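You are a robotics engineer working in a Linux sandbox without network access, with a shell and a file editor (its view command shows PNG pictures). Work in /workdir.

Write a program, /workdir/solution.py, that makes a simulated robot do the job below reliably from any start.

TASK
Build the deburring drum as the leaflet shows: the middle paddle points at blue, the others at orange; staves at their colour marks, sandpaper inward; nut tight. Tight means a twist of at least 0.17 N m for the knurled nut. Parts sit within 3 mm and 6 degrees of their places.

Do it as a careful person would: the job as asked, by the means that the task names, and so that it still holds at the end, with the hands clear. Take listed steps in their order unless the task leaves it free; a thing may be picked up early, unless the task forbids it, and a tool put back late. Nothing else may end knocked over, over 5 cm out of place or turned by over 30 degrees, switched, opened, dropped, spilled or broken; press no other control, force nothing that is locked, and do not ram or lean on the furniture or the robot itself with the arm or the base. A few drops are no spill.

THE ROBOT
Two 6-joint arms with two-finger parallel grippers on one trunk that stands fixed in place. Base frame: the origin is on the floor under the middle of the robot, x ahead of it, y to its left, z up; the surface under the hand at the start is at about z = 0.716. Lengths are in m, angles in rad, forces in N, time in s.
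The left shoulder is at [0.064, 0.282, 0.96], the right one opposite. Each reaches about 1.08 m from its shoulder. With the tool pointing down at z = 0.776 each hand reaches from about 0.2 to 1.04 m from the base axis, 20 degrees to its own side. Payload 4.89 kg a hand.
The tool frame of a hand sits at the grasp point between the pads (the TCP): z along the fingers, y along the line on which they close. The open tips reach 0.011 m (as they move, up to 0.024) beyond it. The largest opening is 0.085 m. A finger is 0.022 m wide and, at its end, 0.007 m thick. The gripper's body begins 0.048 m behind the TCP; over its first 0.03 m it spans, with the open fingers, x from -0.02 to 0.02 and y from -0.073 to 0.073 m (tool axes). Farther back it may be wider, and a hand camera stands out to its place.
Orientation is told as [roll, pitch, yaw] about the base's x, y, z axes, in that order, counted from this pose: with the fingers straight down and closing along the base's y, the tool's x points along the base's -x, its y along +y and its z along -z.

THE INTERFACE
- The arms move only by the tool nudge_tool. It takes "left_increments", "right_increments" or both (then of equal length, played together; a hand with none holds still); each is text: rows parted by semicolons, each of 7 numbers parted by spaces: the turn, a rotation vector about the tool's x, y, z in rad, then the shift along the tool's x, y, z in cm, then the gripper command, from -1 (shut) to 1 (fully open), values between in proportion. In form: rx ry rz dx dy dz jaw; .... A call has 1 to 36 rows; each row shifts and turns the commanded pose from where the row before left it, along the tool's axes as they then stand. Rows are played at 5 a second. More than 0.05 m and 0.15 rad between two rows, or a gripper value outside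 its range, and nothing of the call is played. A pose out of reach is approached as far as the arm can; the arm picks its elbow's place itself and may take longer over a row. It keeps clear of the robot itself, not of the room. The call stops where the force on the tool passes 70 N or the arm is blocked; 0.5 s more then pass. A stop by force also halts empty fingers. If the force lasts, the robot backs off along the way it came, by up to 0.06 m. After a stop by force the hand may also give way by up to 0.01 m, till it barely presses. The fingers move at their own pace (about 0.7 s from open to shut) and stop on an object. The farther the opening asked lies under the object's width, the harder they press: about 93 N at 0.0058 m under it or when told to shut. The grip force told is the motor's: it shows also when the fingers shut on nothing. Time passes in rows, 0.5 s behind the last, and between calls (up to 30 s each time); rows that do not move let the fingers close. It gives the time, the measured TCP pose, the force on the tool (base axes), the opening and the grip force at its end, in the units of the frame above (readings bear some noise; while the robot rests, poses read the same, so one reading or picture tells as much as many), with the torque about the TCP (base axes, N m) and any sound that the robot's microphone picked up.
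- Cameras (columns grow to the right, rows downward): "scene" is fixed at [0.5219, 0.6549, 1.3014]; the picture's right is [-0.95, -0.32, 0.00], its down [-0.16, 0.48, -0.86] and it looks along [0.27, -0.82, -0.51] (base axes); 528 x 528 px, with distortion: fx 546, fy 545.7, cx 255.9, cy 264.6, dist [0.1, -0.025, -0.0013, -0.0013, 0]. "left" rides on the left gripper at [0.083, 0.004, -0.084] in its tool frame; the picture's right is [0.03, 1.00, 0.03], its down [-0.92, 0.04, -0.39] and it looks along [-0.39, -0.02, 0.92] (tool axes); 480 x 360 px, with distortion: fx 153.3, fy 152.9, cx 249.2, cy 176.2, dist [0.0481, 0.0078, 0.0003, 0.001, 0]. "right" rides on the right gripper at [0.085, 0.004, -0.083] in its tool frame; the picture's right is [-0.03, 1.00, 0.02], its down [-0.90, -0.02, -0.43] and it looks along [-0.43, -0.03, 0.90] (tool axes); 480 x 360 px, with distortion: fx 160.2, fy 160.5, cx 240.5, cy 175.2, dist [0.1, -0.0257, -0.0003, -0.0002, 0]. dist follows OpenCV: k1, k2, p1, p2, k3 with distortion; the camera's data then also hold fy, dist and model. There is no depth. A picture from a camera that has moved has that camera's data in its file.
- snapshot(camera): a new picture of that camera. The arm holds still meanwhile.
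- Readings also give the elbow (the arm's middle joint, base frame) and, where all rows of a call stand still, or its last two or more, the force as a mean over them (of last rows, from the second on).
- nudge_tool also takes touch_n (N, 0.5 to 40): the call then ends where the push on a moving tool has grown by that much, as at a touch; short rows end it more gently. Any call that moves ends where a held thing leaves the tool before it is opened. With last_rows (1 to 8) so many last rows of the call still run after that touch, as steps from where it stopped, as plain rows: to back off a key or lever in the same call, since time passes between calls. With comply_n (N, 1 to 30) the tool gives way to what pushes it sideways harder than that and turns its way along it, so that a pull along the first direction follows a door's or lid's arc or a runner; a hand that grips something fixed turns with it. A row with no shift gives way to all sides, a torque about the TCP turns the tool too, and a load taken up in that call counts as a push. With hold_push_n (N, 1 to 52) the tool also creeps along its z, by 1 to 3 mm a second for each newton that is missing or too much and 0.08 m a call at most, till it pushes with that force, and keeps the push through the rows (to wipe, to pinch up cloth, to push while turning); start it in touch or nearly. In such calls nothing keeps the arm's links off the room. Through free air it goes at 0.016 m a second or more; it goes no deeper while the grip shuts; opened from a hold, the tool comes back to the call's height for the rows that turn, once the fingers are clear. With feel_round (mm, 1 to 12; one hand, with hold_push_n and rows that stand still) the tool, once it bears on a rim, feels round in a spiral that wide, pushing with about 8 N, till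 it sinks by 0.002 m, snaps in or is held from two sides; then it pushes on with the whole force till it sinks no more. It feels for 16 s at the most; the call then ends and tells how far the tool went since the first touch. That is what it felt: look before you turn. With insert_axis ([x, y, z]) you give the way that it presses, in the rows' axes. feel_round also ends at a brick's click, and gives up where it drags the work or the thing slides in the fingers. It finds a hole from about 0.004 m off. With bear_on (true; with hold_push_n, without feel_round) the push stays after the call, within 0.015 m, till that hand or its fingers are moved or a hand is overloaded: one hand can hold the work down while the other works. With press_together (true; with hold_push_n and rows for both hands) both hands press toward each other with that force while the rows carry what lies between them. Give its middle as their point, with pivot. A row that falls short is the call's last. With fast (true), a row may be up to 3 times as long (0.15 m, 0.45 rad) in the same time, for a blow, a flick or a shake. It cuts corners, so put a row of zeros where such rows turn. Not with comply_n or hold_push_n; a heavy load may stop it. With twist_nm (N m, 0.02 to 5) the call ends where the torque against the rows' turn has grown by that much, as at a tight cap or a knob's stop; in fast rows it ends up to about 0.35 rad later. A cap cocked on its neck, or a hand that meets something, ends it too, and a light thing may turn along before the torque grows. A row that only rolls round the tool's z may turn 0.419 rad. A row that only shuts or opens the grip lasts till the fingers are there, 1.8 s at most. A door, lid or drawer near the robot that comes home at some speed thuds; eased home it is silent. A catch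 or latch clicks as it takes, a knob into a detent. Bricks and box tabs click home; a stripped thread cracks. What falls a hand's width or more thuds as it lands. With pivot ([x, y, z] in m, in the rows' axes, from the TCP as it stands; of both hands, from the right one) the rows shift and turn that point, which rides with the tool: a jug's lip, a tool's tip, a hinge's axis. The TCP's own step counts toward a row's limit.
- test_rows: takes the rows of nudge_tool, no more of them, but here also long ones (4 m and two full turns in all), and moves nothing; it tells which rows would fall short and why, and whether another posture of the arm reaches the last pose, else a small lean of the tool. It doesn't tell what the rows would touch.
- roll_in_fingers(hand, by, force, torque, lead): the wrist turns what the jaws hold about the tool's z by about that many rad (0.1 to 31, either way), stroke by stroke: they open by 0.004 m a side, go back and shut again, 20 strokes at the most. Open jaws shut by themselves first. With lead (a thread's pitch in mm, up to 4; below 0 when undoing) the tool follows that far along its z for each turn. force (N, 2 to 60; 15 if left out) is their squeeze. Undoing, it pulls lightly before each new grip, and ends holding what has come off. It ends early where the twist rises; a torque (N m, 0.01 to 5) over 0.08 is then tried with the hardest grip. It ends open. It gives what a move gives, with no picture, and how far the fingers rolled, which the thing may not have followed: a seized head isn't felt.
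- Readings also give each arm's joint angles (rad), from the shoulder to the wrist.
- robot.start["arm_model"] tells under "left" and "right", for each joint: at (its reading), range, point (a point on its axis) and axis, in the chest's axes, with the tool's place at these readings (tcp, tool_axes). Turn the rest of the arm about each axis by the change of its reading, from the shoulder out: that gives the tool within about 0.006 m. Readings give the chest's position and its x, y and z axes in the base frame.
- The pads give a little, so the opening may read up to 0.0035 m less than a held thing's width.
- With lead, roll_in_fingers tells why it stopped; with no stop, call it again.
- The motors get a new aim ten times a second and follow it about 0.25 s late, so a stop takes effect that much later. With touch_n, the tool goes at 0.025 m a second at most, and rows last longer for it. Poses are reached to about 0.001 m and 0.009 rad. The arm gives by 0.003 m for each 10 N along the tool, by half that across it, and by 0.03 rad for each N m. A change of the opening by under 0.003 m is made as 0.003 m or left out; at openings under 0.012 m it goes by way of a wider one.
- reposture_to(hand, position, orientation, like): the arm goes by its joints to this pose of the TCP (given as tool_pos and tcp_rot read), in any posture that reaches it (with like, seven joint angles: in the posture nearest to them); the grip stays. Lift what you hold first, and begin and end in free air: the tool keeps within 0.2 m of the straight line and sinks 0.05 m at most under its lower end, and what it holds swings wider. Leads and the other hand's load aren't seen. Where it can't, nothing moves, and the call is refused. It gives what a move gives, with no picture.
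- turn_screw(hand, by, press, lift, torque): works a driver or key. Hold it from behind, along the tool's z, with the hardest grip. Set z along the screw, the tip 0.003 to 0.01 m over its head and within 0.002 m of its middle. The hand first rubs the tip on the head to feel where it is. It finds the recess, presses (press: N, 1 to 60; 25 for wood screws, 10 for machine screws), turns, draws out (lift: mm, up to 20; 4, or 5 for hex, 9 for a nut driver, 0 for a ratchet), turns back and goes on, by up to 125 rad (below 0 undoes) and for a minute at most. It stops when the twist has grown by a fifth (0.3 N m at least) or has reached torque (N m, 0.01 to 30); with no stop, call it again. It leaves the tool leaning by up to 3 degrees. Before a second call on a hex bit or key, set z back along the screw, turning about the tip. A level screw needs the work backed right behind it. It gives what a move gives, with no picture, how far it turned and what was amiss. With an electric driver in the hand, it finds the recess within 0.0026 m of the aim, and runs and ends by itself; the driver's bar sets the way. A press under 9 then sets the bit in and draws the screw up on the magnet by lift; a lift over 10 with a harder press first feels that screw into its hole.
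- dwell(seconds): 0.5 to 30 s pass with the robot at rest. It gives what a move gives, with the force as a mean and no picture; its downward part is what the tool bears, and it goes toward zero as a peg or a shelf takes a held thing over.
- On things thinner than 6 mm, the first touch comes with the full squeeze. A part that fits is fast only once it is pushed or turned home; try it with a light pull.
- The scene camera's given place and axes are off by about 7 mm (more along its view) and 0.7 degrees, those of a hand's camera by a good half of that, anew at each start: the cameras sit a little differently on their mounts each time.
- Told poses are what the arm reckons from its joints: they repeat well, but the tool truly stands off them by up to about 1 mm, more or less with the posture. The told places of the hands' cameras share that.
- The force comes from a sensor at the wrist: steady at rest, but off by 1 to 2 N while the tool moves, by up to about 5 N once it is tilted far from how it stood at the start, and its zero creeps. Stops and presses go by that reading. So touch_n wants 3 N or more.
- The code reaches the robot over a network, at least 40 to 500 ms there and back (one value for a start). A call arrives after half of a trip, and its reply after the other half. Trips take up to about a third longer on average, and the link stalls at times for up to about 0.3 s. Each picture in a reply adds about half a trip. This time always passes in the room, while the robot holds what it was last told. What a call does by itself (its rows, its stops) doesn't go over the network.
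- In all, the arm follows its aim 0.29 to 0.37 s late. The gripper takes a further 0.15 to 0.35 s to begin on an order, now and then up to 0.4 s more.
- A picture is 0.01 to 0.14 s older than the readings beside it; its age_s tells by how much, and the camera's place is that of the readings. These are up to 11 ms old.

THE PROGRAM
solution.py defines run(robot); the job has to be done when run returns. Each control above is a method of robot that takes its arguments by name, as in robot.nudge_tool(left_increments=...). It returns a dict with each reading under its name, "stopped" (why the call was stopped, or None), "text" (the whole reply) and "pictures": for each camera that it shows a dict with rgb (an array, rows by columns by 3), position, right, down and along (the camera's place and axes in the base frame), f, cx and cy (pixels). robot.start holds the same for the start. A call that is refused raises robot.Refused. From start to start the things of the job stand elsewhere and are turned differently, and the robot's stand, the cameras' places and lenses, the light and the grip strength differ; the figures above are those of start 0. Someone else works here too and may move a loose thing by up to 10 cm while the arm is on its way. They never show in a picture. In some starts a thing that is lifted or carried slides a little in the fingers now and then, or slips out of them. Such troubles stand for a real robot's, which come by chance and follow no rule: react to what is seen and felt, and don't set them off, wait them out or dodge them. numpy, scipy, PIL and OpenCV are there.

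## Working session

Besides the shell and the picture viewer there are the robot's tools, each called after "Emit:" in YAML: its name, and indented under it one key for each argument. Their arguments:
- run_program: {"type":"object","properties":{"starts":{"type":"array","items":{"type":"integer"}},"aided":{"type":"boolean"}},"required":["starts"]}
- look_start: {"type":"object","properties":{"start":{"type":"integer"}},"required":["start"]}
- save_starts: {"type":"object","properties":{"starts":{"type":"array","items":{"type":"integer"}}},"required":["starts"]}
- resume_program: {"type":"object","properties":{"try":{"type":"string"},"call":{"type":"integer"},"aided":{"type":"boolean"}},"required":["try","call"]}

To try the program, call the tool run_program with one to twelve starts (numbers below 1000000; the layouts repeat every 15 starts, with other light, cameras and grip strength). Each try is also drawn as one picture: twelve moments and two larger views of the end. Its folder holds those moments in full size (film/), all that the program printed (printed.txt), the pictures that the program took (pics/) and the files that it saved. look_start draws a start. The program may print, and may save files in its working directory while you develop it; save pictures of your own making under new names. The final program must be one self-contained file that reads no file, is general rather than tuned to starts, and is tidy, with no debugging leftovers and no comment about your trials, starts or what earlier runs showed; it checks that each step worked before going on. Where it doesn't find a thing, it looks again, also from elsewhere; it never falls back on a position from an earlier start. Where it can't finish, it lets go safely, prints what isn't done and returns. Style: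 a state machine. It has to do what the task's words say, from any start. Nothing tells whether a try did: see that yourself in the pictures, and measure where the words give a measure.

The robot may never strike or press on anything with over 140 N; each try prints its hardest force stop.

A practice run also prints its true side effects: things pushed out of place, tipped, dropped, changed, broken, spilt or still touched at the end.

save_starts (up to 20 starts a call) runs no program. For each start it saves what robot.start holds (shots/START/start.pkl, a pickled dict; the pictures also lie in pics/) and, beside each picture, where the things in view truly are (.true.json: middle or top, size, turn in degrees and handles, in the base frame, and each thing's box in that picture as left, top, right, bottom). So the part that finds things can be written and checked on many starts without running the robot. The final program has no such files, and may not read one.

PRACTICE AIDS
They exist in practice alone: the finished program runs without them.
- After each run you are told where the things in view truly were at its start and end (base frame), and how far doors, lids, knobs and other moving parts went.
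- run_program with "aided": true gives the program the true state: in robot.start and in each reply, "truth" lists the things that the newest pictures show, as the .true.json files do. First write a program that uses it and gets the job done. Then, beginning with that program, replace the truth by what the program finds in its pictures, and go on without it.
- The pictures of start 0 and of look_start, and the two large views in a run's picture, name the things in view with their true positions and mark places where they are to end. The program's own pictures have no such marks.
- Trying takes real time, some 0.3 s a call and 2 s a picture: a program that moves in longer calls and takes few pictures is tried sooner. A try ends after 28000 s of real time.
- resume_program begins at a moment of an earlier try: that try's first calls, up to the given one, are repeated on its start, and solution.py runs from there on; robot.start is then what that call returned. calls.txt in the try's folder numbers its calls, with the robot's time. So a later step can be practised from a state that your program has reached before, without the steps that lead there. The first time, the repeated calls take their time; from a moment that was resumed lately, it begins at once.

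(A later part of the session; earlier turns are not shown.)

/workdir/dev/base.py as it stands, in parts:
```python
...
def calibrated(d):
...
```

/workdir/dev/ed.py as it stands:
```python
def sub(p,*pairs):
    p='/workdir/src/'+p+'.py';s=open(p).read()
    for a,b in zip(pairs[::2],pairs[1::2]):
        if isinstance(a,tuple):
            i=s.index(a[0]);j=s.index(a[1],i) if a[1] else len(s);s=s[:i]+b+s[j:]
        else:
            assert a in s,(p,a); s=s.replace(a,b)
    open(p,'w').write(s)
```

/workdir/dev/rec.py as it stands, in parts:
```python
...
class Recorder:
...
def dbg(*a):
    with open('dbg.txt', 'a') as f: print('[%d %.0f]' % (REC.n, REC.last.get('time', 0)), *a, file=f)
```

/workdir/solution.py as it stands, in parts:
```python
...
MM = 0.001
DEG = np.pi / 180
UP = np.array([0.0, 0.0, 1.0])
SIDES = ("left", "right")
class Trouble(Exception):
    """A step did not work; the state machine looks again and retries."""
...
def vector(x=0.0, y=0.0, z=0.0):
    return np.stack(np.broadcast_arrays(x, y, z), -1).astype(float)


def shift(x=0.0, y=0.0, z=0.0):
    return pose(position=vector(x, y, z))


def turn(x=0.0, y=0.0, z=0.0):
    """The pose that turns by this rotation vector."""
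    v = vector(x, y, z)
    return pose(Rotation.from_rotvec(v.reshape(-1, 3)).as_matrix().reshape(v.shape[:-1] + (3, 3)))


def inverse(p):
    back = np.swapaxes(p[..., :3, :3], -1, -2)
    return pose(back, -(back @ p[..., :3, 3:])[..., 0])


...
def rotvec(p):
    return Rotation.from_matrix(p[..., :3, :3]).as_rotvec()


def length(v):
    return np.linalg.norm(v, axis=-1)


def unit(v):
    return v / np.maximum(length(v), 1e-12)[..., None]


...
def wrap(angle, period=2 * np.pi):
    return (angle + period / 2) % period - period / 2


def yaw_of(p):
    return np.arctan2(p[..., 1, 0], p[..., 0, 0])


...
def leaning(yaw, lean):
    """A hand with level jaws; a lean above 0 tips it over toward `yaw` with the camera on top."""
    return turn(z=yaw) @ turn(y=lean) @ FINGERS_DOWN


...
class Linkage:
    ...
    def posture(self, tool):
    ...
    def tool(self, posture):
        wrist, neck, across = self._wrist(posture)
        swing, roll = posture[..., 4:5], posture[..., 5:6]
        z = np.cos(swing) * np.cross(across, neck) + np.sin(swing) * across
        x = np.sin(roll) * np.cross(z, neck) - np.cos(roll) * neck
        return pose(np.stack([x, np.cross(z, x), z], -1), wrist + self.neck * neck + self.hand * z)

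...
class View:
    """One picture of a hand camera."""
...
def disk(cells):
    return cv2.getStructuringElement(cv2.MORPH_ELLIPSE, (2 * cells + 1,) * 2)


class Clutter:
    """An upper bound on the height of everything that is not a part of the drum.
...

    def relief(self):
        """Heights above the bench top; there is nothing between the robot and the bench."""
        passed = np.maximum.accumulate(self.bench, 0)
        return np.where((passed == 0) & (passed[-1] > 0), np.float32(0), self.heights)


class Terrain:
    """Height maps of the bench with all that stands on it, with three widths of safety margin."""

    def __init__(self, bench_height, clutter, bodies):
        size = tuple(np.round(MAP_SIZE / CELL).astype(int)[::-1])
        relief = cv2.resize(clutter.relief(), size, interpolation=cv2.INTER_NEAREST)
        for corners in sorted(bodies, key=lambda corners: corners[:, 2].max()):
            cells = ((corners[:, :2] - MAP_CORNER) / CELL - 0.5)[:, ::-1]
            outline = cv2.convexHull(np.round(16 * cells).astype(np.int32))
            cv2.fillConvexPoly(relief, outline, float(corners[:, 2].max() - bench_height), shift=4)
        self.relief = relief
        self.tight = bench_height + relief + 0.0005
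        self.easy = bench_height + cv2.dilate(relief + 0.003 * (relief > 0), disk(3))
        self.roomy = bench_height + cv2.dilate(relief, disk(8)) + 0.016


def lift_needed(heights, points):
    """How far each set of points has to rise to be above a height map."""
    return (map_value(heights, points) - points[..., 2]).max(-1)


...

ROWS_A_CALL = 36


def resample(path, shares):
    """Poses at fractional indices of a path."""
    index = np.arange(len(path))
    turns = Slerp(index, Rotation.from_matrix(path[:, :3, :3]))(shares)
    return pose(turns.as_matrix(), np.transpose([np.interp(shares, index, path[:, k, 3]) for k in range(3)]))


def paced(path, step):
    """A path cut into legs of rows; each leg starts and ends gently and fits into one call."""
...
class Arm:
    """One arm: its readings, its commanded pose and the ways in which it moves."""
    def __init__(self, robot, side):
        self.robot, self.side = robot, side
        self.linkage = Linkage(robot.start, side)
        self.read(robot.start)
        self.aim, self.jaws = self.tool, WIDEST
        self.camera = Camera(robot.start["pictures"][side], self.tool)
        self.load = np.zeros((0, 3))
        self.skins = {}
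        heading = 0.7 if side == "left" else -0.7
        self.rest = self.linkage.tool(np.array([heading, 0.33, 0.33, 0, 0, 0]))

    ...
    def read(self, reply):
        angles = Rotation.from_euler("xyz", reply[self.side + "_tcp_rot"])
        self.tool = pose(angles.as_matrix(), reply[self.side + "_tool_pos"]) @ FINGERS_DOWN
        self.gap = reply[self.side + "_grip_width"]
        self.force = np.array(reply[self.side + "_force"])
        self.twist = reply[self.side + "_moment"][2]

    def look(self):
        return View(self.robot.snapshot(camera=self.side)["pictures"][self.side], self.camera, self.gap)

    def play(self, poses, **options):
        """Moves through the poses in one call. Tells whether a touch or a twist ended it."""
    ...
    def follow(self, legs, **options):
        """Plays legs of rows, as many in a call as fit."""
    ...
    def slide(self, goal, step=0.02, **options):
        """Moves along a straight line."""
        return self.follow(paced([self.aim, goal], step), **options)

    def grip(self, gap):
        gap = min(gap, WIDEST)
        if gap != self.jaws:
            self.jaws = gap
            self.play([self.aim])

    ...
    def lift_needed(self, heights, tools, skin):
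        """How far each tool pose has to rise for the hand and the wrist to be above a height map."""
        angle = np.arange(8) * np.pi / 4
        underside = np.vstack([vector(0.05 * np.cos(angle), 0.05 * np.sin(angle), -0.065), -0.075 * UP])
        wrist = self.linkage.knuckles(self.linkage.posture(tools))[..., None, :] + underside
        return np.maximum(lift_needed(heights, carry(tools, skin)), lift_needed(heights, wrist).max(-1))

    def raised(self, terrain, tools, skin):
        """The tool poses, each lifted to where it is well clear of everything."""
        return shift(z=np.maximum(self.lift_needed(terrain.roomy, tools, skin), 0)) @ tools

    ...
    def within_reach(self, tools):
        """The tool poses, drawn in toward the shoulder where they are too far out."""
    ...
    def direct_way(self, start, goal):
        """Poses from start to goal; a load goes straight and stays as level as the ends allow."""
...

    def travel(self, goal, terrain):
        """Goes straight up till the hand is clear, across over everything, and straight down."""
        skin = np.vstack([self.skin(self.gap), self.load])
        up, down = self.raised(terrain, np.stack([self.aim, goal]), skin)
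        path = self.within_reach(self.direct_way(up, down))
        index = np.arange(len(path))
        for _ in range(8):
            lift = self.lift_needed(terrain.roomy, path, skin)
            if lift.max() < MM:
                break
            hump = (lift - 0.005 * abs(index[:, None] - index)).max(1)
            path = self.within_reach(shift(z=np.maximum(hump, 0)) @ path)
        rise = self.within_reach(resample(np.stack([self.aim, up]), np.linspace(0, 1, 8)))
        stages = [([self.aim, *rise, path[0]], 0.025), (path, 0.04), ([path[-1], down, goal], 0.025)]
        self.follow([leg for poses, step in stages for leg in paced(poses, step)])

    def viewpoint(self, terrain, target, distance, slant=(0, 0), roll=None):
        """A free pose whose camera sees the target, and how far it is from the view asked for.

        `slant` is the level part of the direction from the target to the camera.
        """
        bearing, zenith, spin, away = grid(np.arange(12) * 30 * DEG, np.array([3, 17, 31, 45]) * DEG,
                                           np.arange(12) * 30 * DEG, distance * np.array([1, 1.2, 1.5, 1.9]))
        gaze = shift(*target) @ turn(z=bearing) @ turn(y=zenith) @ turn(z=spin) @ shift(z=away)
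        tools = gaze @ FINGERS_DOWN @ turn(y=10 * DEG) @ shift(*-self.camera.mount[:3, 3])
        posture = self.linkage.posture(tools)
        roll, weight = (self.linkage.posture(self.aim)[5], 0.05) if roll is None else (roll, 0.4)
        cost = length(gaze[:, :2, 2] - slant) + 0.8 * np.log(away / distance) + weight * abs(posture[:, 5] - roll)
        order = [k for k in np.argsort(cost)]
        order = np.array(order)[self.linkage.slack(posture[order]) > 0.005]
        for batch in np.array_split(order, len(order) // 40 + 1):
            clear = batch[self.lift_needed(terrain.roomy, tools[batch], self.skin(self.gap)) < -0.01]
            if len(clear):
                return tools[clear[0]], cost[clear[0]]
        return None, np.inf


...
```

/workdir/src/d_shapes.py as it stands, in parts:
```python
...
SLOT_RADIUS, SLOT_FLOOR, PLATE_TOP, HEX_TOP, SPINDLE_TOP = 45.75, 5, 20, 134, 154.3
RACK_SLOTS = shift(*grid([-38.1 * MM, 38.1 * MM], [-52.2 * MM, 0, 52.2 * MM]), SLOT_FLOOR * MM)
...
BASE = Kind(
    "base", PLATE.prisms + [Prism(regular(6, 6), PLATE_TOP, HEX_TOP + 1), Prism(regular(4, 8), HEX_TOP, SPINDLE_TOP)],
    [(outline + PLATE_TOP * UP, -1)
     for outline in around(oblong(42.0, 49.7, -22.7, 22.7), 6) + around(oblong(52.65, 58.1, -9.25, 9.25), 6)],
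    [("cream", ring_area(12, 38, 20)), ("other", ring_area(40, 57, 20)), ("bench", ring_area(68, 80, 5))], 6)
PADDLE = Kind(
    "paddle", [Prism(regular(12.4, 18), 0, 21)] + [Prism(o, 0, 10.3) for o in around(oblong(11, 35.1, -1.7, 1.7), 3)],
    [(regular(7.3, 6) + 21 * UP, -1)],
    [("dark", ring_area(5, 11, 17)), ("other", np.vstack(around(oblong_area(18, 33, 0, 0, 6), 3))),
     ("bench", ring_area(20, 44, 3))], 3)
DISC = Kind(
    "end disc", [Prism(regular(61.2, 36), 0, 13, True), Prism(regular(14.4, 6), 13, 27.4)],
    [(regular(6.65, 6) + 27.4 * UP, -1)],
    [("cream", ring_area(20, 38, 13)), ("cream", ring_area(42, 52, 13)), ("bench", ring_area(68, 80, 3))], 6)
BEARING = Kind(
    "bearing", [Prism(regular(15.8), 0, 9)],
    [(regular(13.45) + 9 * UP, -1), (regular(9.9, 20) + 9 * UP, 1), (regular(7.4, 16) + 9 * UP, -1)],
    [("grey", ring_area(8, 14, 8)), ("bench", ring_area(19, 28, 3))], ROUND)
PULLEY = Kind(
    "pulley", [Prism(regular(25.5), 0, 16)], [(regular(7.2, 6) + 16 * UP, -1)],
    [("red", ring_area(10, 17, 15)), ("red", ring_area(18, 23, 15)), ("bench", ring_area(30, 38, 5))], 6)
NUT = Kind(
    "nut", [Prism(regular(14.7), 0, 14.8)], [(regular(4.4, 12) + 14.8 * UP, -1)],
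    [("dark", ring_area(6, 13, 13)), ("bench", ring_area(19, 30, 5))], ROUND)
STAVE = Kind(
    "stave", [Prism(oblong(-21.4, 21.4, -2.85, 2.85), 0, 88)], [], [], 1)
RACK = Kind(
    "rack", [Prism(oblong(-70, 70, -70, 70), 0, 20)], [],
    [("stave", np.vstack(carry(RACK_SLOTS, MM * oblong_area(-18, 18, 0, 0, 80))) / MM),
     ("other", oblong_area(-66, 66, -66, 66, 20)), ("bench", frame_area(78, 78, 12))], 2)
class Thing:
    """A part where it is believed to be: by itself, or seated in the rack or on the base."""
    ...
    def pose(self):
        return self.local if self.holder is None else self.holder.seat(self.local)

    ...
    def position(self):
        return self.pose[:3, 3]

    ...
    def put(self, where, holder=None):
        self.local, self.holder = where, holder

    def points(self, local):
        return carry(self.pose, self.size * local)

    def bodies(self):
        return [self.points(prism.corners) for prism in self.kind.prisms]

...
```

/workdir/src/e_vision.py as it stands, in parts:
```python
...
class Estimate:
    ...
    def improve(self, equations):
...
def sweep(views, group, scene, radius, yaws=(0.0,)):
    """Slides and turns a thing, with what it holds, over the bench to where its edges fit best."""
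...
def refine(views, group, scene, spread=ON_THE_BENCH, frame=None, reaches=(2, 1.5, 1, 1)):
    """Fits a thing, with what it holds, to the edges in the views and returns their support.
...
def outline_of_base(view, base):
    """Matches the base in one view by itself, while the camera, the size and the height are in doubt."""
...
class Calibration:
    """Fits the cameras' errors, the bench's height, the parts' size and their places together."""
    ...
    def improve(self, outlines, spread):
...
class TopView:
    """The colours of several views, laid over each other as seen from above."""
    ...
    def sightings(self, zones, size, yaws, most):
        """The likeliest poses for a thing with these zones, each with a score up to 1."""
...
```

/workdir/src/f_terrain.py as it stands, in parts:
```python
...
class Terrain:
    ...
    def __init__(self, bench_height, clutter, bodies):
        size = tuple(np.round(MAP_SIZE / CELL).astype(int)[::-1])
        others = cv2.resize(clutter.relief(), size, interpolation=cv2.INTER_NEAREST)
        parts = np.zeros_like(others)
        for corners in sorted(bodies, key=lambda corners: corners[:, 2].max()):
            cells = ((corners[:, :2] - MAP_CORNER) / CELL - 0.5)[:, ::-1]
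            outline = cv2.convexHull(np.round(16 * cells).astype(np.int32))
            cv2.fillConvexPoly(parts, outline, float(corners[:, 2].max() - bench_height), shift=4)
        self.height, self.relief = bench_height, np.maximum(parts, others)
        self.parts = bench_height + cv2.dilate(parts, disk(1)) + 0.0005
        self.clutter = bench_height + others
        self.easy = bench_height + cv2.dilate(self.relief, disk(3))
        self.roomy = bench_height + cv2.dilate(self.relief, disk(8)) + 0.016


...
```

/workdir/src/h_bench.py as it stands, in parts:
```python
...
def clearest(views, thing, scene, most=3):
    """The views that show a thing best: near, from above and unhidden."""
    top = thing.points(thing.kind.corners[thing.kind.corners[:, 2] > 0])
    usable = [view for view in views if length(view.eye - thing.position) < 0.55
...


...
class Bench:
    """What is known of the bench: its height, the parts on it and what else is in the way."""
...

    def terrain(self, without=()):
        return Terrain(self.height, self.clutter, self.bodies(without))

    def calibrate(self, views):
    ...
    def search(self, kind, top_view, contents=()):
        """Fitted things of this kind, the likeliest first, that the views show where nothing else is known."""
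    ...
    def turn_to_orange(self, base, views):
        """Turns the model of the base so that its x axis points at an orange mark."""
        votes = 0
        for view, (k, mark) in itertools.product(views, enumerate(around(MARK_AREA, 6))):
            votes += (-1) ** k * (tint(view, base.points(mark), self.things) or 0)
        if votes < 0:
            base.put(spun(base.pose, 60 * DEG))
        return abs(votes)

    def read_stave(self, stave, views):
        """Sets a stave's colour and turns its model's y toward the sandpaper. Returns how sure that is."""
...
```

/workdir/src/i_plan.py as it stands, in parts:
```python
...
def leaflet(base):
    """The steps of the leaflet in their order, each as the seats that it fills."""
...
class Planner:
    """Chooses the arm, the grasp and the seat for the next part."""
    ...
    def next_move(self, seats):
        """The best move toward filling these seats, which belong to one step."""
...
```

View /workdir/v/a.png

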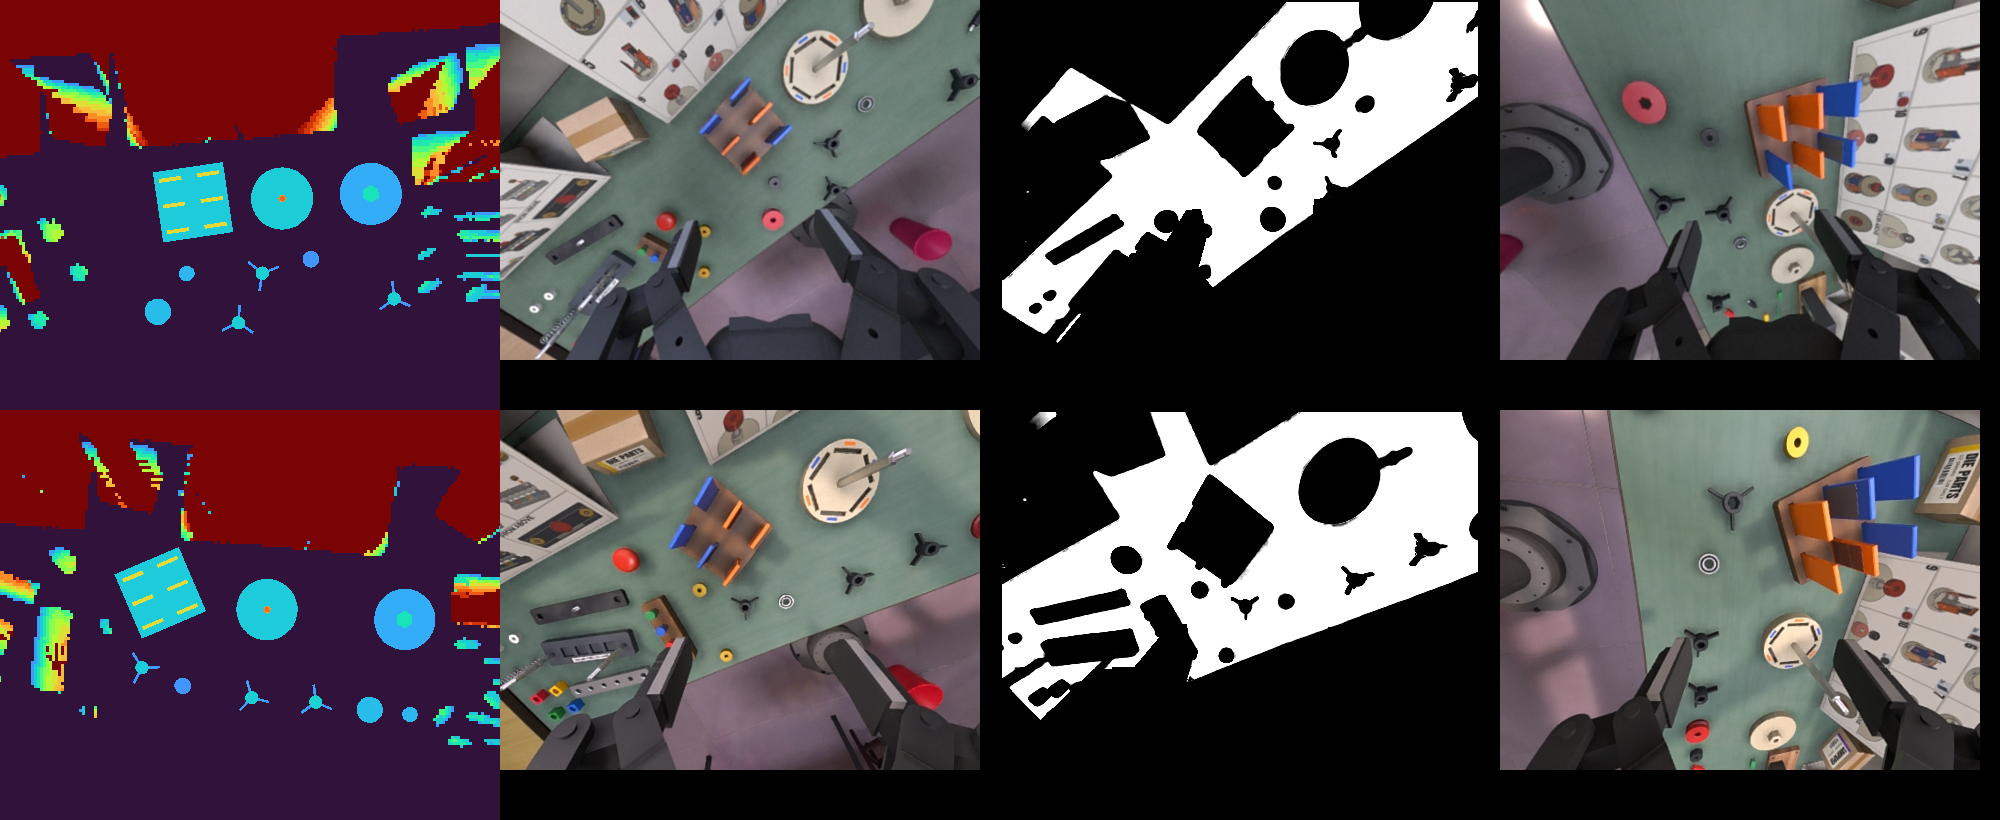

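```bash
cd /workdir && export OMP_NUM_THREADS=1 OPENBLAS_NUM_THREADS=1 && python - <<'E'
exec(open('/workdir/dev/ed.py').read())
sub('f_terrain',('    def relief(self):','class Terrain'),'''    def relief(self):
        """Heights above the bench top.

        There is nothing between the robot and the bench, and the only tall things are leaflets that lean back.
        """
        rows = np.arange(len(self.bench))[:, None]
        last_free = np.maximum.accumulate(rows * self.bench, 0)
        heights = np.minimum(self.heights, 0.09 + 1.35 * self.CELL * (rows - last_free))
        return np.float32(np.where((last_free == 0) & (last_free[-1] > 0), 0, heights))


''',"cv2.dilate(self.relief, disk(3))","cv2.dilate(self.relief + np.float32(0.01) * (parts > 0.14), disk(3))",
"def __init__(self, bench_height, clutter, bodies):","def __init__(self, bench_height, clutter, bodies, floor):",
"bench_height + cv2.dilate(self.relief, disk(8)) + 0.016","bench_height + np.maximum(cv2.dilate(self.relief, disk(8)) + 0.016, floor)")
sub('g_arm',("    def travel(self","    def viewpoint"),'''    def travel(self, goal, terrain):
        """Goes straight up till the hand is clear, across over everything, and feels its way straight down."""
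        skin = np.vstack([self.skin(self.gap), self.load])
        up, down = self.raised(terrain, np.stack([self.aim, goal]), skin)
        path = self.within_reach(self.direct_way(up, down))
        index = np.arange(len(path))
        for _ in range(8):
            lift = self.lift_needed(terrain.roomy, path, skin)
            if lift.max() < MM:
                break
            hump = (lift - 0.005 * abs(index[:, None] - index)).max(1)
            path = self.within_reach(shift(z=np.maximum(hump, 0)) @ path)
        rise, fall = (self.within_reach(resample(np.stack(ends), np.linspace(0, 1, 12)))
                      for ends in ((self.aim, up), (down, goal)))
        stages = [([self.aim, *rise, path[0]], 0.025), (path, 0.04), ([path[-1], fall[0]], 0.025)]
        self.follow([leg for poses, step in stages for leg in paced(poses, step)])
        if down[2, 3] > goal[2, 3] and self.follow(paced(fall, 0.005), touch_n=TOUCH):
            raise Trouble(f"the {self.side} hand met something on its way down")

''',"ROWS_A_CALL = 36\n","ROWS_A_CALL = 36\nTOUCH = 4.5\n",
"        order = [k for k in np.argsort(cost)]\n        order = np.array(order)[","        order = np.argsort(cost)\n        order = order[",
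'''        heading = 0.7 if side == "left" else -0.7
        self.rest = self.linkage.tool(np.array([heading, 0.33''','''        self.outward = 1 if side == "left" else -1
        self.rest = self.linkage.tool(np.array([0.7 * self.outward, 0.33''')
sub('h_bench',"    def terrain(self, without=()):\n        return Terrain(self.height, self.clutter, self.bodies(without))\n",
'''    def terrain(self, without=(), floor=0.04):
        return Terrain(self.height, self.clutter, self.bodies(without), floor)

    def carve(self, views):
        self.clutter = Clutter(self.height)
        for view in views:
            self.clutter.carve(view, self.bodies())

    def spot_base(self, views):
        """The base roughly where the views show it, before the cameras are calibrated."""
        for _, where in TopView(views, self.height).sightings(BASE.zones, self.size, [0], 5):
            base = Thing(BASE, where, self.size)
            for view in clearest(views, base, [], 2):
                share, outline = outline_of_base(view, base)
                if share > 0.7:
                    return Thing(BASE, shift(*outline.lead.position[:2], self.height), self.size)
        return None

    def calibrate_on_base(self, base, views):
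        """The first calibration, from the base alone."""
        outlines = [outline for share, outline in (outline_of_base(view, base) for view in views) if share > 0.7]
        if any(sum(outline.view.camera is view.camera for outline in outlines) < 4 for view in views):
            raise Trouble("too few pictures show the base where it was")
        base.put(shift(*base.position) @ turn(z=yaw_of(outlines[0].lead.pose)))
        for outline in outlines:
            turned = yaw_of(outline.lead.pose) - yaw_of(base.pose)
            outline.local, outline.lead = carry(turn(z=turned - wrap(turned, 60 * DEG)), outline.local), base
        calibration = Calibration([outline.view for outline in outlines], [base])
        for spread in (20, 5, 2, 1, 1):
            calibration.improve(outlines, spread)
        self.calibrate(calibration.views)
        self.turn_to_orange(base, calibration.views)
''',"        return abs(votes)\n","")
E
cat > src/j_job.py <<'E'


# ------------------------------------------------------------------ the job

class State(enum.Enum):
    SURVEY = enum.auto()
    CALIBRATE = enum.auto()
    FIND = enum.auto()
    READ_STAVES = enum.auto()
    CHOOSE = enum.auto()
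    APPROACH = enum.auto()
    GRASP = enum.auto()
    CARRY = enum.auto()
    INSERT = enum.auto()
    TIGHTEN = enum.auto()
    CHECK = enum.auto()
    RECOVER = enum.auto()
    LEAVE = enum.auto()
    DONE = enum.auto()


MOST_TROUBLES = 4
ABOVE_PARTS, ABOVE_STAVES = 0.19, 0.125
LOOKOUTS = [(0.82, 0.13), (0.82, -0.13), (0.75, -0.35), (0.62, -0.1), (0.65, 0.15), (0.8, 0.38)]
SPIRAL = [(0, 0)] + [(radius * np.sin(angle), radius * np.cos(angle)) for radius, count in ((1.1, 6), (2.2, 10), (3.3, 14))
                     for angle in np.arange(count) * 2 * np.pi / count]
TIGHT, TIGHT_ENOUGH = 0.27, 0.21


def standoff(tool):
    """The pose from which the camera has a clear view of where the fingers are at this pose."""
    return shift(z=0.03) @ tool @ shift(z=-0.03)


class Job:
    """The state machine; each state is a method that returns the next state."""

    def __init__(self, robot):
        self.robot, self.bench = robot, Bench()
        self.arms = [Arm(robot, side) for side in SIDES]
        self.out = set(self.arms)
        self.views = [View(robot.start["pictures"][arm.side], arm.camera, arm.gap) for arm in self.arms]
        self.base = self.planner = self.move = self.hold = None
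        self.steps, self.base_sited, self.nut_tight = [], False, False

    def run(self):
        state, troubles = State.SURVEY, 0
        while state is not State.DONE:
            try:
                dbg_state(self, state)  #DBG
                state = getattr(self, state.name.lower())()
            except (Trouble, self.robot.Refused) as trouble:
                print(f"{state.name}: {trouble}")
                dbg("TROUBLE", trouble)  #DBG
                troubles += 1
                if state is State.LEAVE:
                    break
                state = State.RECOVER if troubles < MOST_TROUBLES else State.LEAVE
        self.report()

    # Helpers

    def use(self, arm):
        """Sends the other arm out of the way."""
        for other in self.out - {arm}:
            other.travel(other.rest, self.bench.terrain(floor=ABOVE_PARTS))
        self.out = {arm}

    def nearest_arm(self, position):
        return min(self.arms, key=lambda arm: length(position - arm.linkage.root) - 0.1 * (arm in self.out))

    def look_at(self, arm, target, distance, slant=(0, 0), roll=None):
        self.use(arm)
        terrain = self.bench.terrain(floor=ABOVE_STAVES if self.base else ABOVE_PARTS)
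        arm.travel(arm.viewpoint(terrain, target, distance, slant, roll), terrain)
        self.views.append(arm.look())
        if self.planner is None:
            self.bench.clutter.carve(self.views[-1], [])
        return self.views[-1]

    def open_seats(self):
        """The seats that are still empty, step by step."""
        steps = [[seat for seat in step if seat.part is None] for step in self.steps]
        return [step for step in steps if step]

    def locate(self, thing, view, spread=ON_THE_BENCH):
        """Fits a loose thing to a new view; raises Trouble if it isn't about where it was."""
        group, before = self.bench.group(thing), thing.local
        share = refine([view], group, self.bench.things, spread)
        if share < 0.7:
            first = share, thing.local
            thing.local = before
            sweep([view], group, self.bench.things, 0.008, thing.kind.trial_yaws)
            share, thing.local = max(first, (refine([view], group, self.bench.things, spread) - 0.1, thing.local),
                                     key=lambda fit: fit[0])
        dbg_fit(self, "locate", view, group, share, before)  #DBG
        if share < 0.5:
            thing.local = before
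            raise Trouble(f"the {thing} is not where it was")

    def target(self):
        """The tool pose at which the held thing sits in its seat."""
        move = self.move
        return move.seat.pose @ move.left @ inverse(move.taken) @ self.hold

    def take_aim(self):
        """Looks at the held thing and at where it is to go."""
        arm, thing, holder = self.move.arm, self.move.thing, self.move.seat.holder
        view = arm.look()
        thing.put(arm.tool @ inverse(self.hold))
        before = thing.pose  #DBG
        share = refine([view], [thing], self.bench.things, (2 * MM, 0.3 * MM, 2 * MM, 0, 5 * DEG, 0), arm.tool)  #DBG
        dbg_fit(self, "held", view, [thing], share, before)  #DBG
        thing.put(before)  #DBG
        if holder:
            self.locate(holder, view, (2 * MM, 2 * MM, 0.3 * MM, 0, 0, 3 * DEG))

    # States

    def survey(self):
        """Finds the base from high above."""
        self.bench.things, self.base = [], None
        self.bench.carve(self.views)
        for x, y in LOOKOUTS:
            arm = self.arms[y < 0]
            self.look_at(arm, vector(x, y, self.bench.height), 0.38, roll=2.6 * arm.outward)
            self.base = self.bench.spot_base(self.views)
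            if self.base:
                self.bench.things = [self.base]
                return State.CALIBRATE
        raise Trouble("the base is nowhere to be seen")

    def calibrate(self):
        """Looks at the base from all round with both cameras."""
        middle = self.base.position + PLATE_TOP * MM * UP
        for arm in self.arms:
            ahead = unit((middle - arm.linkage.root)[:2])
            aside = arm.outward * ahead @ [[0, 1], [-1, 0]]
            for x, y, distance, slant, roll in (
                    (0, 0.18, 0.34, 0.2 * aside, 2.4), (0, 0, 0.27, 0.55 * aside, 1.3), (0, 0, 0.25, -0.65 * ahead, 0),
                    (0, 0, 0.27, -0.5 * aside - 0.1 * ahead, -1.3), (0, 0, 0.26, 0.1 * ahead, -2.6),
                    (-0.1, 0.2, 0.27, -0.3 * ahead, -1.5)):
                self.look_at(arm, middle + (x, arm.outward * y, 0), distance, slant, arm.outward * roll)
        self.bench.calibrate_on_base(self.base, self.views)
        self.steps = leaflet(self.base)
        return State.FIND

    def find(self):
        """Finds the loose parts, with more pictures if some are missing."""
        bench = self.bench
        for x, y in LOOKOUTS:
            top_view = TopView(self.views, bench.height)
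            for kind, count in NEEDED.items():
                missing = count - len(bench.all(kind))
                staves = [Thing(STAVE, slot, bench.size) for slot in RACK_SLOTS] if kind is RACK else []
                for thing in bench.search(kind, top_view, staves)[:missing] if missing else ():
                    bench.things += [thing] + [Thing(STAVE, stave.local, bench.size, holder=thing) for stave in staves]
            missing = [kind.name for kind, count in NEEDED.items() if len(bench.all(kind)) < count]
            if not missing:
                return State.READ_STAVES
            self.look_at(self.arms[y < 0], vector(x, y, bench.height), 0.28)
        raise Trouble("not found: " + ", ".join(missing))

    def read_staves(self):
        """Looks at the staves from both sides to tell their colours and sandpaper faces."""
        bench, rack = self.bench, self.bench.all(RACK)[0]
        middle = rack.position + 0.07 * UP
        for slant in ((0, 0.55), (0, -0.55), (0.3, 0.45), (-0.3, -0.45), (-0.3, 0.45), (0.3, -0.45)):
            self.look_at(self.nearest_arm(middle), middle, 0.22, rack.pose[:2, :2] @ slant)
            sureness = min([bench.read_stave(stave, self.views) for stave in bench.all(STAVE)])
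            if sureness > 3 and sum(stave.colour == "blue" for stave in bench.all(STAVE)) == 3:
                bench.calibrate(self.views)
                bench.carve(self.views)
                self.planner = Planner(bench, self.arms)
                return State.CHOOSE
        raise Trouble("the staves' faces can't be told apart")

    def choose(self):
        """Plans the next move in the leaflet's order."""
        self.views, steps = [], self.open_seats()
        if not steps:
            return State.LEAVE
        self.move = self.planner.next_move(steps[0])
        if self.move.cost == np.inf or (steps[0][0].kind is STAVE and not self.base_sited):
            self.base_sited = steps[0][0].kind is not PADDLE
            base_move = self.planner.base_move(self.base, sum(steps, []))
            self.move = base_move if base_move.cost < np.inf else self.move
        if self.move.cost == np.inf:
            raise Trouble(f"there is no way to put the {steps[0][0].name} on")
        return State.APPROACH

    def approach(self):
        """Brings the open hand near the thing and looks where exactly it lies."""
        move, arm, thing = self.move, self.move.arm, self.move.thing
        self.use(arm)
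        arm.travel(standoff(thing.pose @ move.taken @ move.grasp.tool), self.bench.terrain(),
                   move.grasp.width + GAP_TO_TAKE)
        view = arm.look()
        if thing.holder:
            self.locate(thing.holder, view)
        else:
            self.locate(thing, view)
        return State.GRASP

    def grasp(self):
        """Closes the fingers on the thing and measures how it sits in them."""
        move, arm, thing = self.move, self.move.arm, self.move.thing
        planned = move.taken @ move.grasp.tool
        goal = thing.pose @ planned
        if arm.follow(paced([arm.aim, shift(z=0.025) @ goal], 0.005) + paced([shift(z=0.025) @ goal, goal], 0.003),
                      touch_n=TOUCH) and arm.tool[2, 3] > goal[2, 3] + 0.002:
            raise Trouble(f"the fingers met something above the {thing}")
        arm.grip(0)
        dbg("gap", arm.gap / MM, move.grasp.width / MM, arm.force)  #DBG
        if abs(arm.gap - move.grasp.width) > 0.004:
            raise Trouble(f"the fingers did not close on the {thing}")
        off = (inverse(goal) @ arm.tool)[:3, 3] * (1, 0, 1)
        thing.put(arm.tool @ shift(*-off) @ inverse(planned))
        view, before = arm.look(), thing.pose
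        free_yaw = 4 * DEG if thing.kind in (PADDLE, PULLEY) else 0
        share = refine([view], self.bench.group(thing), self.bench.things, (0.6 * MM,) * 3 + (0, 0, free_yaw))
        dbg_fit(self, "gripped", view, [thing], share, before)  #DBG
        self.hold = inverse(thing.pose) @ arm.tool
        arm.load = carry(inverse(arm.tool), np.vstack(thing.bodies() + [thing.position]))
        arm.slide(shift(z=0.03) @ arm.aim, 0.006)
        return State.CARRY

    def carry(self):
        """Takes the thing to just above its seat."""
        move, arm = self.move, self.move.arm
        above = 0.1 if move.thing.kind is STAVE else move.thing.size * move.seat.depth + 0.018
        arm.travel(shift(z=above) @ self.target(), self.bench.terrain(self.bench.group(move.thing)))
        self.take_aim()
        return State.INSERT

    def insert(self):
        """Lowers the thing by touch, feeling round for the opening where it catches."""
        move, arm, thing = self.move, self.move.arm, self.move.thing
        goal, depth = self.target(), thing.size * move.seat.depth
        high = depth + 0.004
        for across in SPIRAL:
            aim = shift(*move.seat.pose[:3, :2] @ across * MM) @ goal
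            above = shift(z=high + 0.002) @ aim
            clear = shift(z=max(above[2, 3], arm.aim[2, 3]) - arm.aim[2, 3]) @ arm.aim
            over = shift(z=clear[2, 3] - above[2, 3]) @ above
            arm.follow(paced([arm.aim, clear], 0.003) + paced([clear, over], 0.003))
            heights = [over[2, 3] - aim[2, 3], high + 0.002, max(high - 0.012, 0), np.clip(high - 0.012, 0, 0.006), -0.004]
            stops = shift(z=heights) @ aim
            touched = arm.follow([leg for k, step in enumerate((0.005, 0.0015, 0.004, 0.0012))
                                  for leg in paced(stops[k:k + 2], step)], touch_n=TOUCH)
            high = arm.tool[2, 3] - goal[2, 3]
            dbg("try", np.round(across, 1), "high %.1f" % (high / MM), touched, arm.force)  #DBG
            if high < 0.003 + (0.011 if thing.kind is NUT and move.seat.holder else 0):
                break
        else:
            raise Trouble(f"the {thing} does not go in")
        if thing.kind is NUT and move.seat.holder:
            return State.TIGHTEN
        return State.CHECK

    def tighten(self):
        """Runs the nut down stroke by stroke, then tightens it while pressing the base onto the bench."""
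        arm, width = self.move.arm, self.move.grasp.width
        axis = (arm.tool @ inverse(self.hold))[:3, 3]
        most_roll, firm = arm.linkage.most_roll - 0.15, False
        for stroke in range(24):
            firm = firm or stroke > 10
            pace = 0.08 if firm else 0.3
            room = arm.linkage.posture(arm.aim)[5] + most_roll
            turns = np.r_[np.zeros(6 if firm else 2), np.arange(pace, room, pace)][:ROWS_A_CALL]
            stopped = arm.play(arm.aim @ turn(z=turns), hold_push_n=30 if firm else 5, twist_nm=TIGHT if firm else 0.07)
            dbg("stroke", stroke, firm, stopped, arm.twist, arm.force, (arm.tool[:3, 3] - axis) / MM, REC.last["stopped"])  #DBG
            dbg_look(self, arm)  #DBG
            if stopped and firm:
                self.nut_tight = True
                return State.CHECK
            firm = firm or stopped
            arm.grip(width + GAP_TO_LEAVE)
            upright = shift(*axis[:2], arm.tool[2, 3]) @ leaning(yaw_of(arm.tool) + np.pi, 0)
            back = most_roll - arm.linkage.posture(upright)[5]
            arm.play(upright @ turn(z=-np.linspace(0, back, int(abs(back) / 0.4) + 2)))
            arm.grip(0)
            if abs(arm.gap - width) > 0.004:
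                raise Trouble("the fingers lost the nut")
        raise Trouble("the nut does not get tight")

    def check(self):
        """Lets go and looks whether the thing sits as it should."""
        move, arm, thing, seat = self.move, self.move.arm, self.move.thing, self.move.seat
        arm.grip(move.grasp.width + GAP_TO_LEAVE)
        self.hold, arm.load = None, np.zeros((0, 3))
        thing.put(seat.local @ move.left @ inverse(move.taken), seat.holder)
        seat.part = thing
        arm.slide(shift(z=0.025) @ arm.aim, 0.005)
        arm.slide(arm.within_reach(shift(z=[0.03]) @ arm.aim)[0], 0.01)
        view = arm.look()
        self.locate(seat.holder or thing, view)
        if seat.holder:
            trial = Thing(thing.kind, thing.pose, thing.size)
            scene = [other for other in self.bench.things if other is not thing]
            spread = (MM, MM, MM, 3 * DEG, DEG, DEG) if thing.kind is STAVE else (0.5 * MM, 0.5 * MM, MM, 0, 0, 8 * DEG)
            share = refine([view], [trial], scene, spread, thing.pose)
            dbg_fit(self, "seated", view, [trial], share, thing.pose)  #DBG
        return State.CHOOSE

    def recover(self):
        return State.LEAVE

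    def leave(self):
        """Lets go and takes both hands away."""
        for arm in self.out:
            arm.grip(arm.gap + GAP_TO_LEAVE)
            arm.load = np.zeros((0, 3))
        self.use(None)
        return State.DONE

    def report(self):
        undone = [seat.name for step in self.open_seats() for seat in step] + ["tightening"] * (not self.nut_tight)
        if not self.steps:
            print("Not done: nothing is built, because the parts were not found.")
        else:
            print("Not done: " + ", ".join(undone) + "." if undone else "The drum is built and its nut is tight.")


def run(robot):
    robot = record(robot)  #DBG
    Job(robot).run()
E
python - <<'E'
exec(open('/workdir/dev/ed.py').read())
sub('g_arm',"def travel(self, goal, terrain):","def travel(self, goal, terrain, gap=None):",
'''and feels its way straight down."""
        skin = np.vstack([self.skin(self.gap), self.load])''','''and feels its way straight down.

        The fingers are set to `gap` before the way down.
        """
        skin = np.vstack([self.skin(self.gap), self.load if gap is None else self.skin(gap)])''',
"        if down[2, 3] > goal[2, 3] and","        if gap is not None:\n            self.grip(gap)\n        if down[2, 3] > goal[2, 3] and",
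"A free pose whose camera sees the target, and how far it is from the view asked for.","A free pose whose camera sees the target about as asked.",
"return tools[clear[0]], cost[clear[0]]\n        return None, np.inf",'return tools[clear[0]]\n        raise Trouble(f"the {self.side} camera can\'t get a view")')
E
cat >> dev/rec.py <<'E'
def record(robot):
    global REC
    REC = Recorder(robot); return REC
_NAMES = {'drum base': BASE, 'drum paddle': PADDLE, 'drum end disc': DISC, 'ball bearing': BEARING, 'drive pulley': PULLEY, 'knurled nut': NUT, 'sanding stave': STAVE, 'stave rack': RACK}
def _fmt(a): return '[' + ' '.join('%.1f' % x for x in a) + ']'
def _vs_truth(t):
    c = t.points(np.array([[.008 * (t.kind is PADDLE), 0, t.kind.corners[:, 2].max() / 2]]))[0]
    T = [x for x in REC.truth or [] if _NAMES.get(x['name']) is t.kind]
    if not T: return ''
    x = min(T, key=lambda x: length(x['centre'] - c)); yaw = (x['yaw'] + (180 if t.kind in (STAVE, RACK) else 90)) * DEG
    dy = wrap(yaw_of(t.pose) - yaw, 2 * np.pi / t.kind.folds)
    if t.kind is PADDLE: c = t.points(np.array([[0, 0, .0105]]))[0] + .008 * t.size * vector(np.cos(yaw), np.sin(yaw))
    return 'ERR ' + _fmt([*((c - x['centre']) / MM), dy / DEG * (t.kind.folds < 9)]) + (' tilt %s' % x['tilt'] if x['tilt'] else '')
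_fits = None
def dbg_fit(job, tag, view, group, share, before):
    global _fits
    t = group[0]; d = inverse(before) @ t.pose
    dbg(' ', tag, t, '%.2f' % share, _fmt([*((t.position - before[:3, 3]) / MM), *(rotvec(d) / DEG)]), _vs_truth(t))
    _fits = _fits or open('fits.pkl', 'wb')
    pack = lambda L: [(x.kind.name, x.pose, x.size) for x in L]
    _pickle.dump(dict(n=REC.n, tag=tag, share=share, before=before, group=pack(group), scene=pack([x for x in job.bench.things if x not in group and length(x.position - t.position) > .004]), cam=(view.camera.error, view.camera.bloom)), _fits); _fits.flush()
def dbg_look(job, arm):
    if REC.truth is not None:
        arm.look(); dbg('   ', [(x['name'][-4:], x['yaw'], x['foot_top_z'][0]) for x in REC.truth if x['name'] in ('drum base', 'knurled nut', 'drive pulley')])
def dbg_state(job, state):
    if state.name == 'APPROACH':
        m = job.move; z = m.grasp.tool[:3, 2]
        dbg('MOVE', m.thing, '->', m.seat.name, m.arm.side, 'lean', round(np.sign(m.grasp.tool[2, 0]) * np.arccos(np.clip(-z[2], -1, 1)) / DEG), 'cost %.1f' % m.cost, 'cpu %.0f' % _time.process_time())
    elif state.name not in ('GRASP', 'CARRY', 'INSERT', 'CHECK', 'CHOOSE'): dbg(state.name)
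E
cat > build.sh <<'E'
#!/bin/bash
# ./build.sh dev -> with recorder; ./build.sh -> final
cd /workdir
if [ "$1" = dev ]; then cat src/*.py dev/rec.py > solution.py; else cat src/*.py | grep -v '#DBG' > solution.py; fi
python -m py_compile solution.py && rm -rf __pycache__ && wc -l solution.py
E
chmod +x build.sh; sed -i '/self.log = \[\]/d' src/d_shapes.py; ./build.sh dev; python dev/t_plan.py 9 11 6 8
```

```text
1683 solution.py
29 ddR+52:0.9 ddR+35:0.4 ddR+35:0.4 BASE(4)R+15:10.4 taR+38:0.6 taL+38:0.6 taL+25:1.2 taL+38:0.6 taL-30:1.8 FAIL blue stave 6s
31 ddR+52:1.0 ddR+35:0.5 ddL+35:0.7 BASE(9)R+15:11.2 taL+38:0.5 taL+38:1.1 taL+25:1.7 taL+38:0.5 taL+25:1.3 taL+25:1.3 diR+0:0.0 riL+0:0.0 llR+0:0.0 nR+0:0.0 6s
26 ddL+45:0.7 ddL+35:0.4 ddL+35:0.4 taL-38:1.3 taL+25:1.4 taR+46:1.9 taL+46:0.8 taL+38:0.9 taL-30:1.8 diR+15:0.1 riR+15:0.1 llR+15:0.1 nL+0:0.1 2s
28 ddR+35:0.4 ddR+35:0.4 ddR+35:0.4 taR+38:0.7 taL+38:0.7 taL+38:0.8 taL+38:0.5 taL+38:0.5 taR+25:1.8 diR+0:0.0 riR+0:0.0 llR+0:0.0 nR+0:0.0 2s
```

Emit:
run_program:
  starts: [22,20]
  aided: true

```text
start 22: the program ran to its end; ended at 681 s after 252 calls; force stops 0; side effects: none; picture: runs/017_start22/film.png
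truly, at the start (base frame, m): drum base middle [0.788, -0.113, 0.794], turned 113.0 degrees; sanding stave middle [0.749, 0.127, 0.765], turned -105.0 degrees; sanding stave middle [0.768, 0.205, 0.765], turned -104.0 degrees; sanding stave middle [0.695, 0.14, 0.765], turned -104.0 degrees; sanding stave middle [0.715, 0.218, 0.765], turned 76.0 degrees; sanding stave middle [0.822, 0.191, 0.765], turned 76.0 degrees; sanding stave middle [0.802, 0.113, 0.765], turned 76.0 degrees; drum paddle middle [0.59, -0.315, 0.724], turned 113.0 degrees; drum paddle middle [0.641, -0.031, 0.724], turned -49.0 degrees; drum paddle middle [0.608, -0.194, 0.724], turned 54.0 degrees; drum end disc middle [0.788, -0.296, 0.727], turned -7.0 degrees; ball bearing middle [0.595, -0.135, 0.717], turned 106.0 degrees; drive pulley middle [0.619, 0.152, 0.721], turned -90.0 degrees; knurled nut middle [0.673, -0.15, 0.721], turned -12.0 degrees; press punch middle [0.708, 0.381, 0.739], turned -103.0 degrees; press punch middle [0.743, 0.373, 0.739], turned -103.0 degrees
truly, at the end (base frame, m): drum base middle [0.785, -0.112, 0.794], turned 113.0 degrees; sanding stave middle [0.741, -0.131, 0.765], turned 113.0 degrees; sanding stave middle [0.824, -0.141, 0.765], turned -127.0 degrees; sanding stave middle [0.746, -0.083, 0.765], turned 53.0 degrees; sanding stave middle [0.791, -0.063, 0.765], turned -7.0 degrees; sanding stave middle [0.78, -0.16, 0.765], turned 174.0 degrees; drum paddle middle [0.792, -0.117, 0.745], turned -127.0 degrees; drum paddle middle [0.778, -0.115, 0.789], turned 113.0 degrees; drum paddle middle [0.793, -0.108, 0.767], turned -66.0 degrees; drum end disc middle [0.786, -0.112, 0.818], turned 52.0 degrees; ball bearing middle [0.786, -0.111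, 0.837], turned 69.0 degrees; drive pulley middle [0.619, 0.154, 0.721], turned -91.0 degrees; knurled nut middle [0.673, -0.15, 0.721], turned -12.0 degrees; blue plug middle [0.536, -0.47, 0.717], turned -9.0 degrees; punch holder middle [0.678, 0.531, 0.718], turned -108.0 degrees; yellow plug middle [0.684, -0.525, 0.717], turned 15.0 degrees
GRASP: the right arm did not get there: stopped in row 8 (right hand): the held thing left the tool; the commanded pose is now the measured one
Not done: pulley, nut, tightening.

start 20: the program ran to its end; ended at 612 s after 232 calls; force stops 0; side effects: none; picture: runs/017_start20/film.png
truly, at the start (base frame, m): drum base middle [0.932, 0.105, 0.788], turned 81.0 degrees; sanding stave middle [0.914, 0.273, 0.76], turned 113.0 degrees; sanding stave middle [0.867, 0.253, 0.76], turned 113.0 degrees; sanding stave middle [0.933, 0.363, 0.76], turned -67.0 degrees; sanding stave middle [0.885, 0.342, 0.76], turned -67.0 degrees; sanding stave middle [0.962, 0.293, 0.76], turned -67.0 degrees; sanding stave middle [0.837, 0.322, 0.76], turned -67.0 degrees; drum paddle middle [0.785, 0.149, 0.722], turned 41.0 degrees; drum paddle middle [0.735, 0.068, 0.722], turned -123.0 degrees; drum paddle middle [0.745, -0.024, 0.722], turned -167.0 degrees; drum end disc middle [0.951, -0.089, 0.725], turned -170.0 degrees; ball bearing middle [0.808, -0.169, 0.716], turned 161.0 degrees; drive pulley middle [0.76, -0.209, 0.719], turned -168.0 degrees; knurled nut middle [0.917, -0.261, 0.719], turned -179.0 degrees; thumb nut middle [0.721, 0.375, 0.719], turned -125.0 degrees; press punch middle [0.722, 0.543, 0.738], turned -112.0 degrees
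truly, at the end (base frame, m): drum base middle [0.848, 0.129, 0.788], turned 81.0 degrees; sanding stave middle [0.864, 0.087, 0.76], turned -159.0 degrees; sanding stave middle [0.819, 0.094, 0.76], turned 141.0 degrees; sanding stave middle [0.803, 0.136, 0.76], turned 81.0 degrees; sanding stave middle [0.832, 0.172, 0.76], turned 21.0 degrees; sanding stave middle [0.876, 0.165, 0.76], turned -39.0 degrees; sanding stave middle [0.893, 0.122, 0.76], turned -99.0 degrees; drum paddle middle [0.845, 0.136, 0.762], turned 21.0 degrees; drum paddle middle [0.853, 0.135, 0.741], turned -39.0 degrees; drum paddle middle [0.851, 0.122, 0.783], turned -159.0 degrees; drum end disc middle [0.848, 0.129, 0.809], turned -159.0 degrees; ball bearing middle [0.808, -0.169, 0.716], turned 161.0 degrees; drive pulley middle [0.76, -0.209, 0.719], turned -168.0 degrees; knurled nut middle [0.917, -0.261, 0.719], turned -179.0 degrees; press punch middle [0.756, 0.528, 0.738], turned -112.0 degrees; press punch middle [0.79, 0.514, 0.738], turned -112.0 degrees
CARRY: the base is not where it was
Not done: end disc, bearing, pulley, nut, tightening.
```

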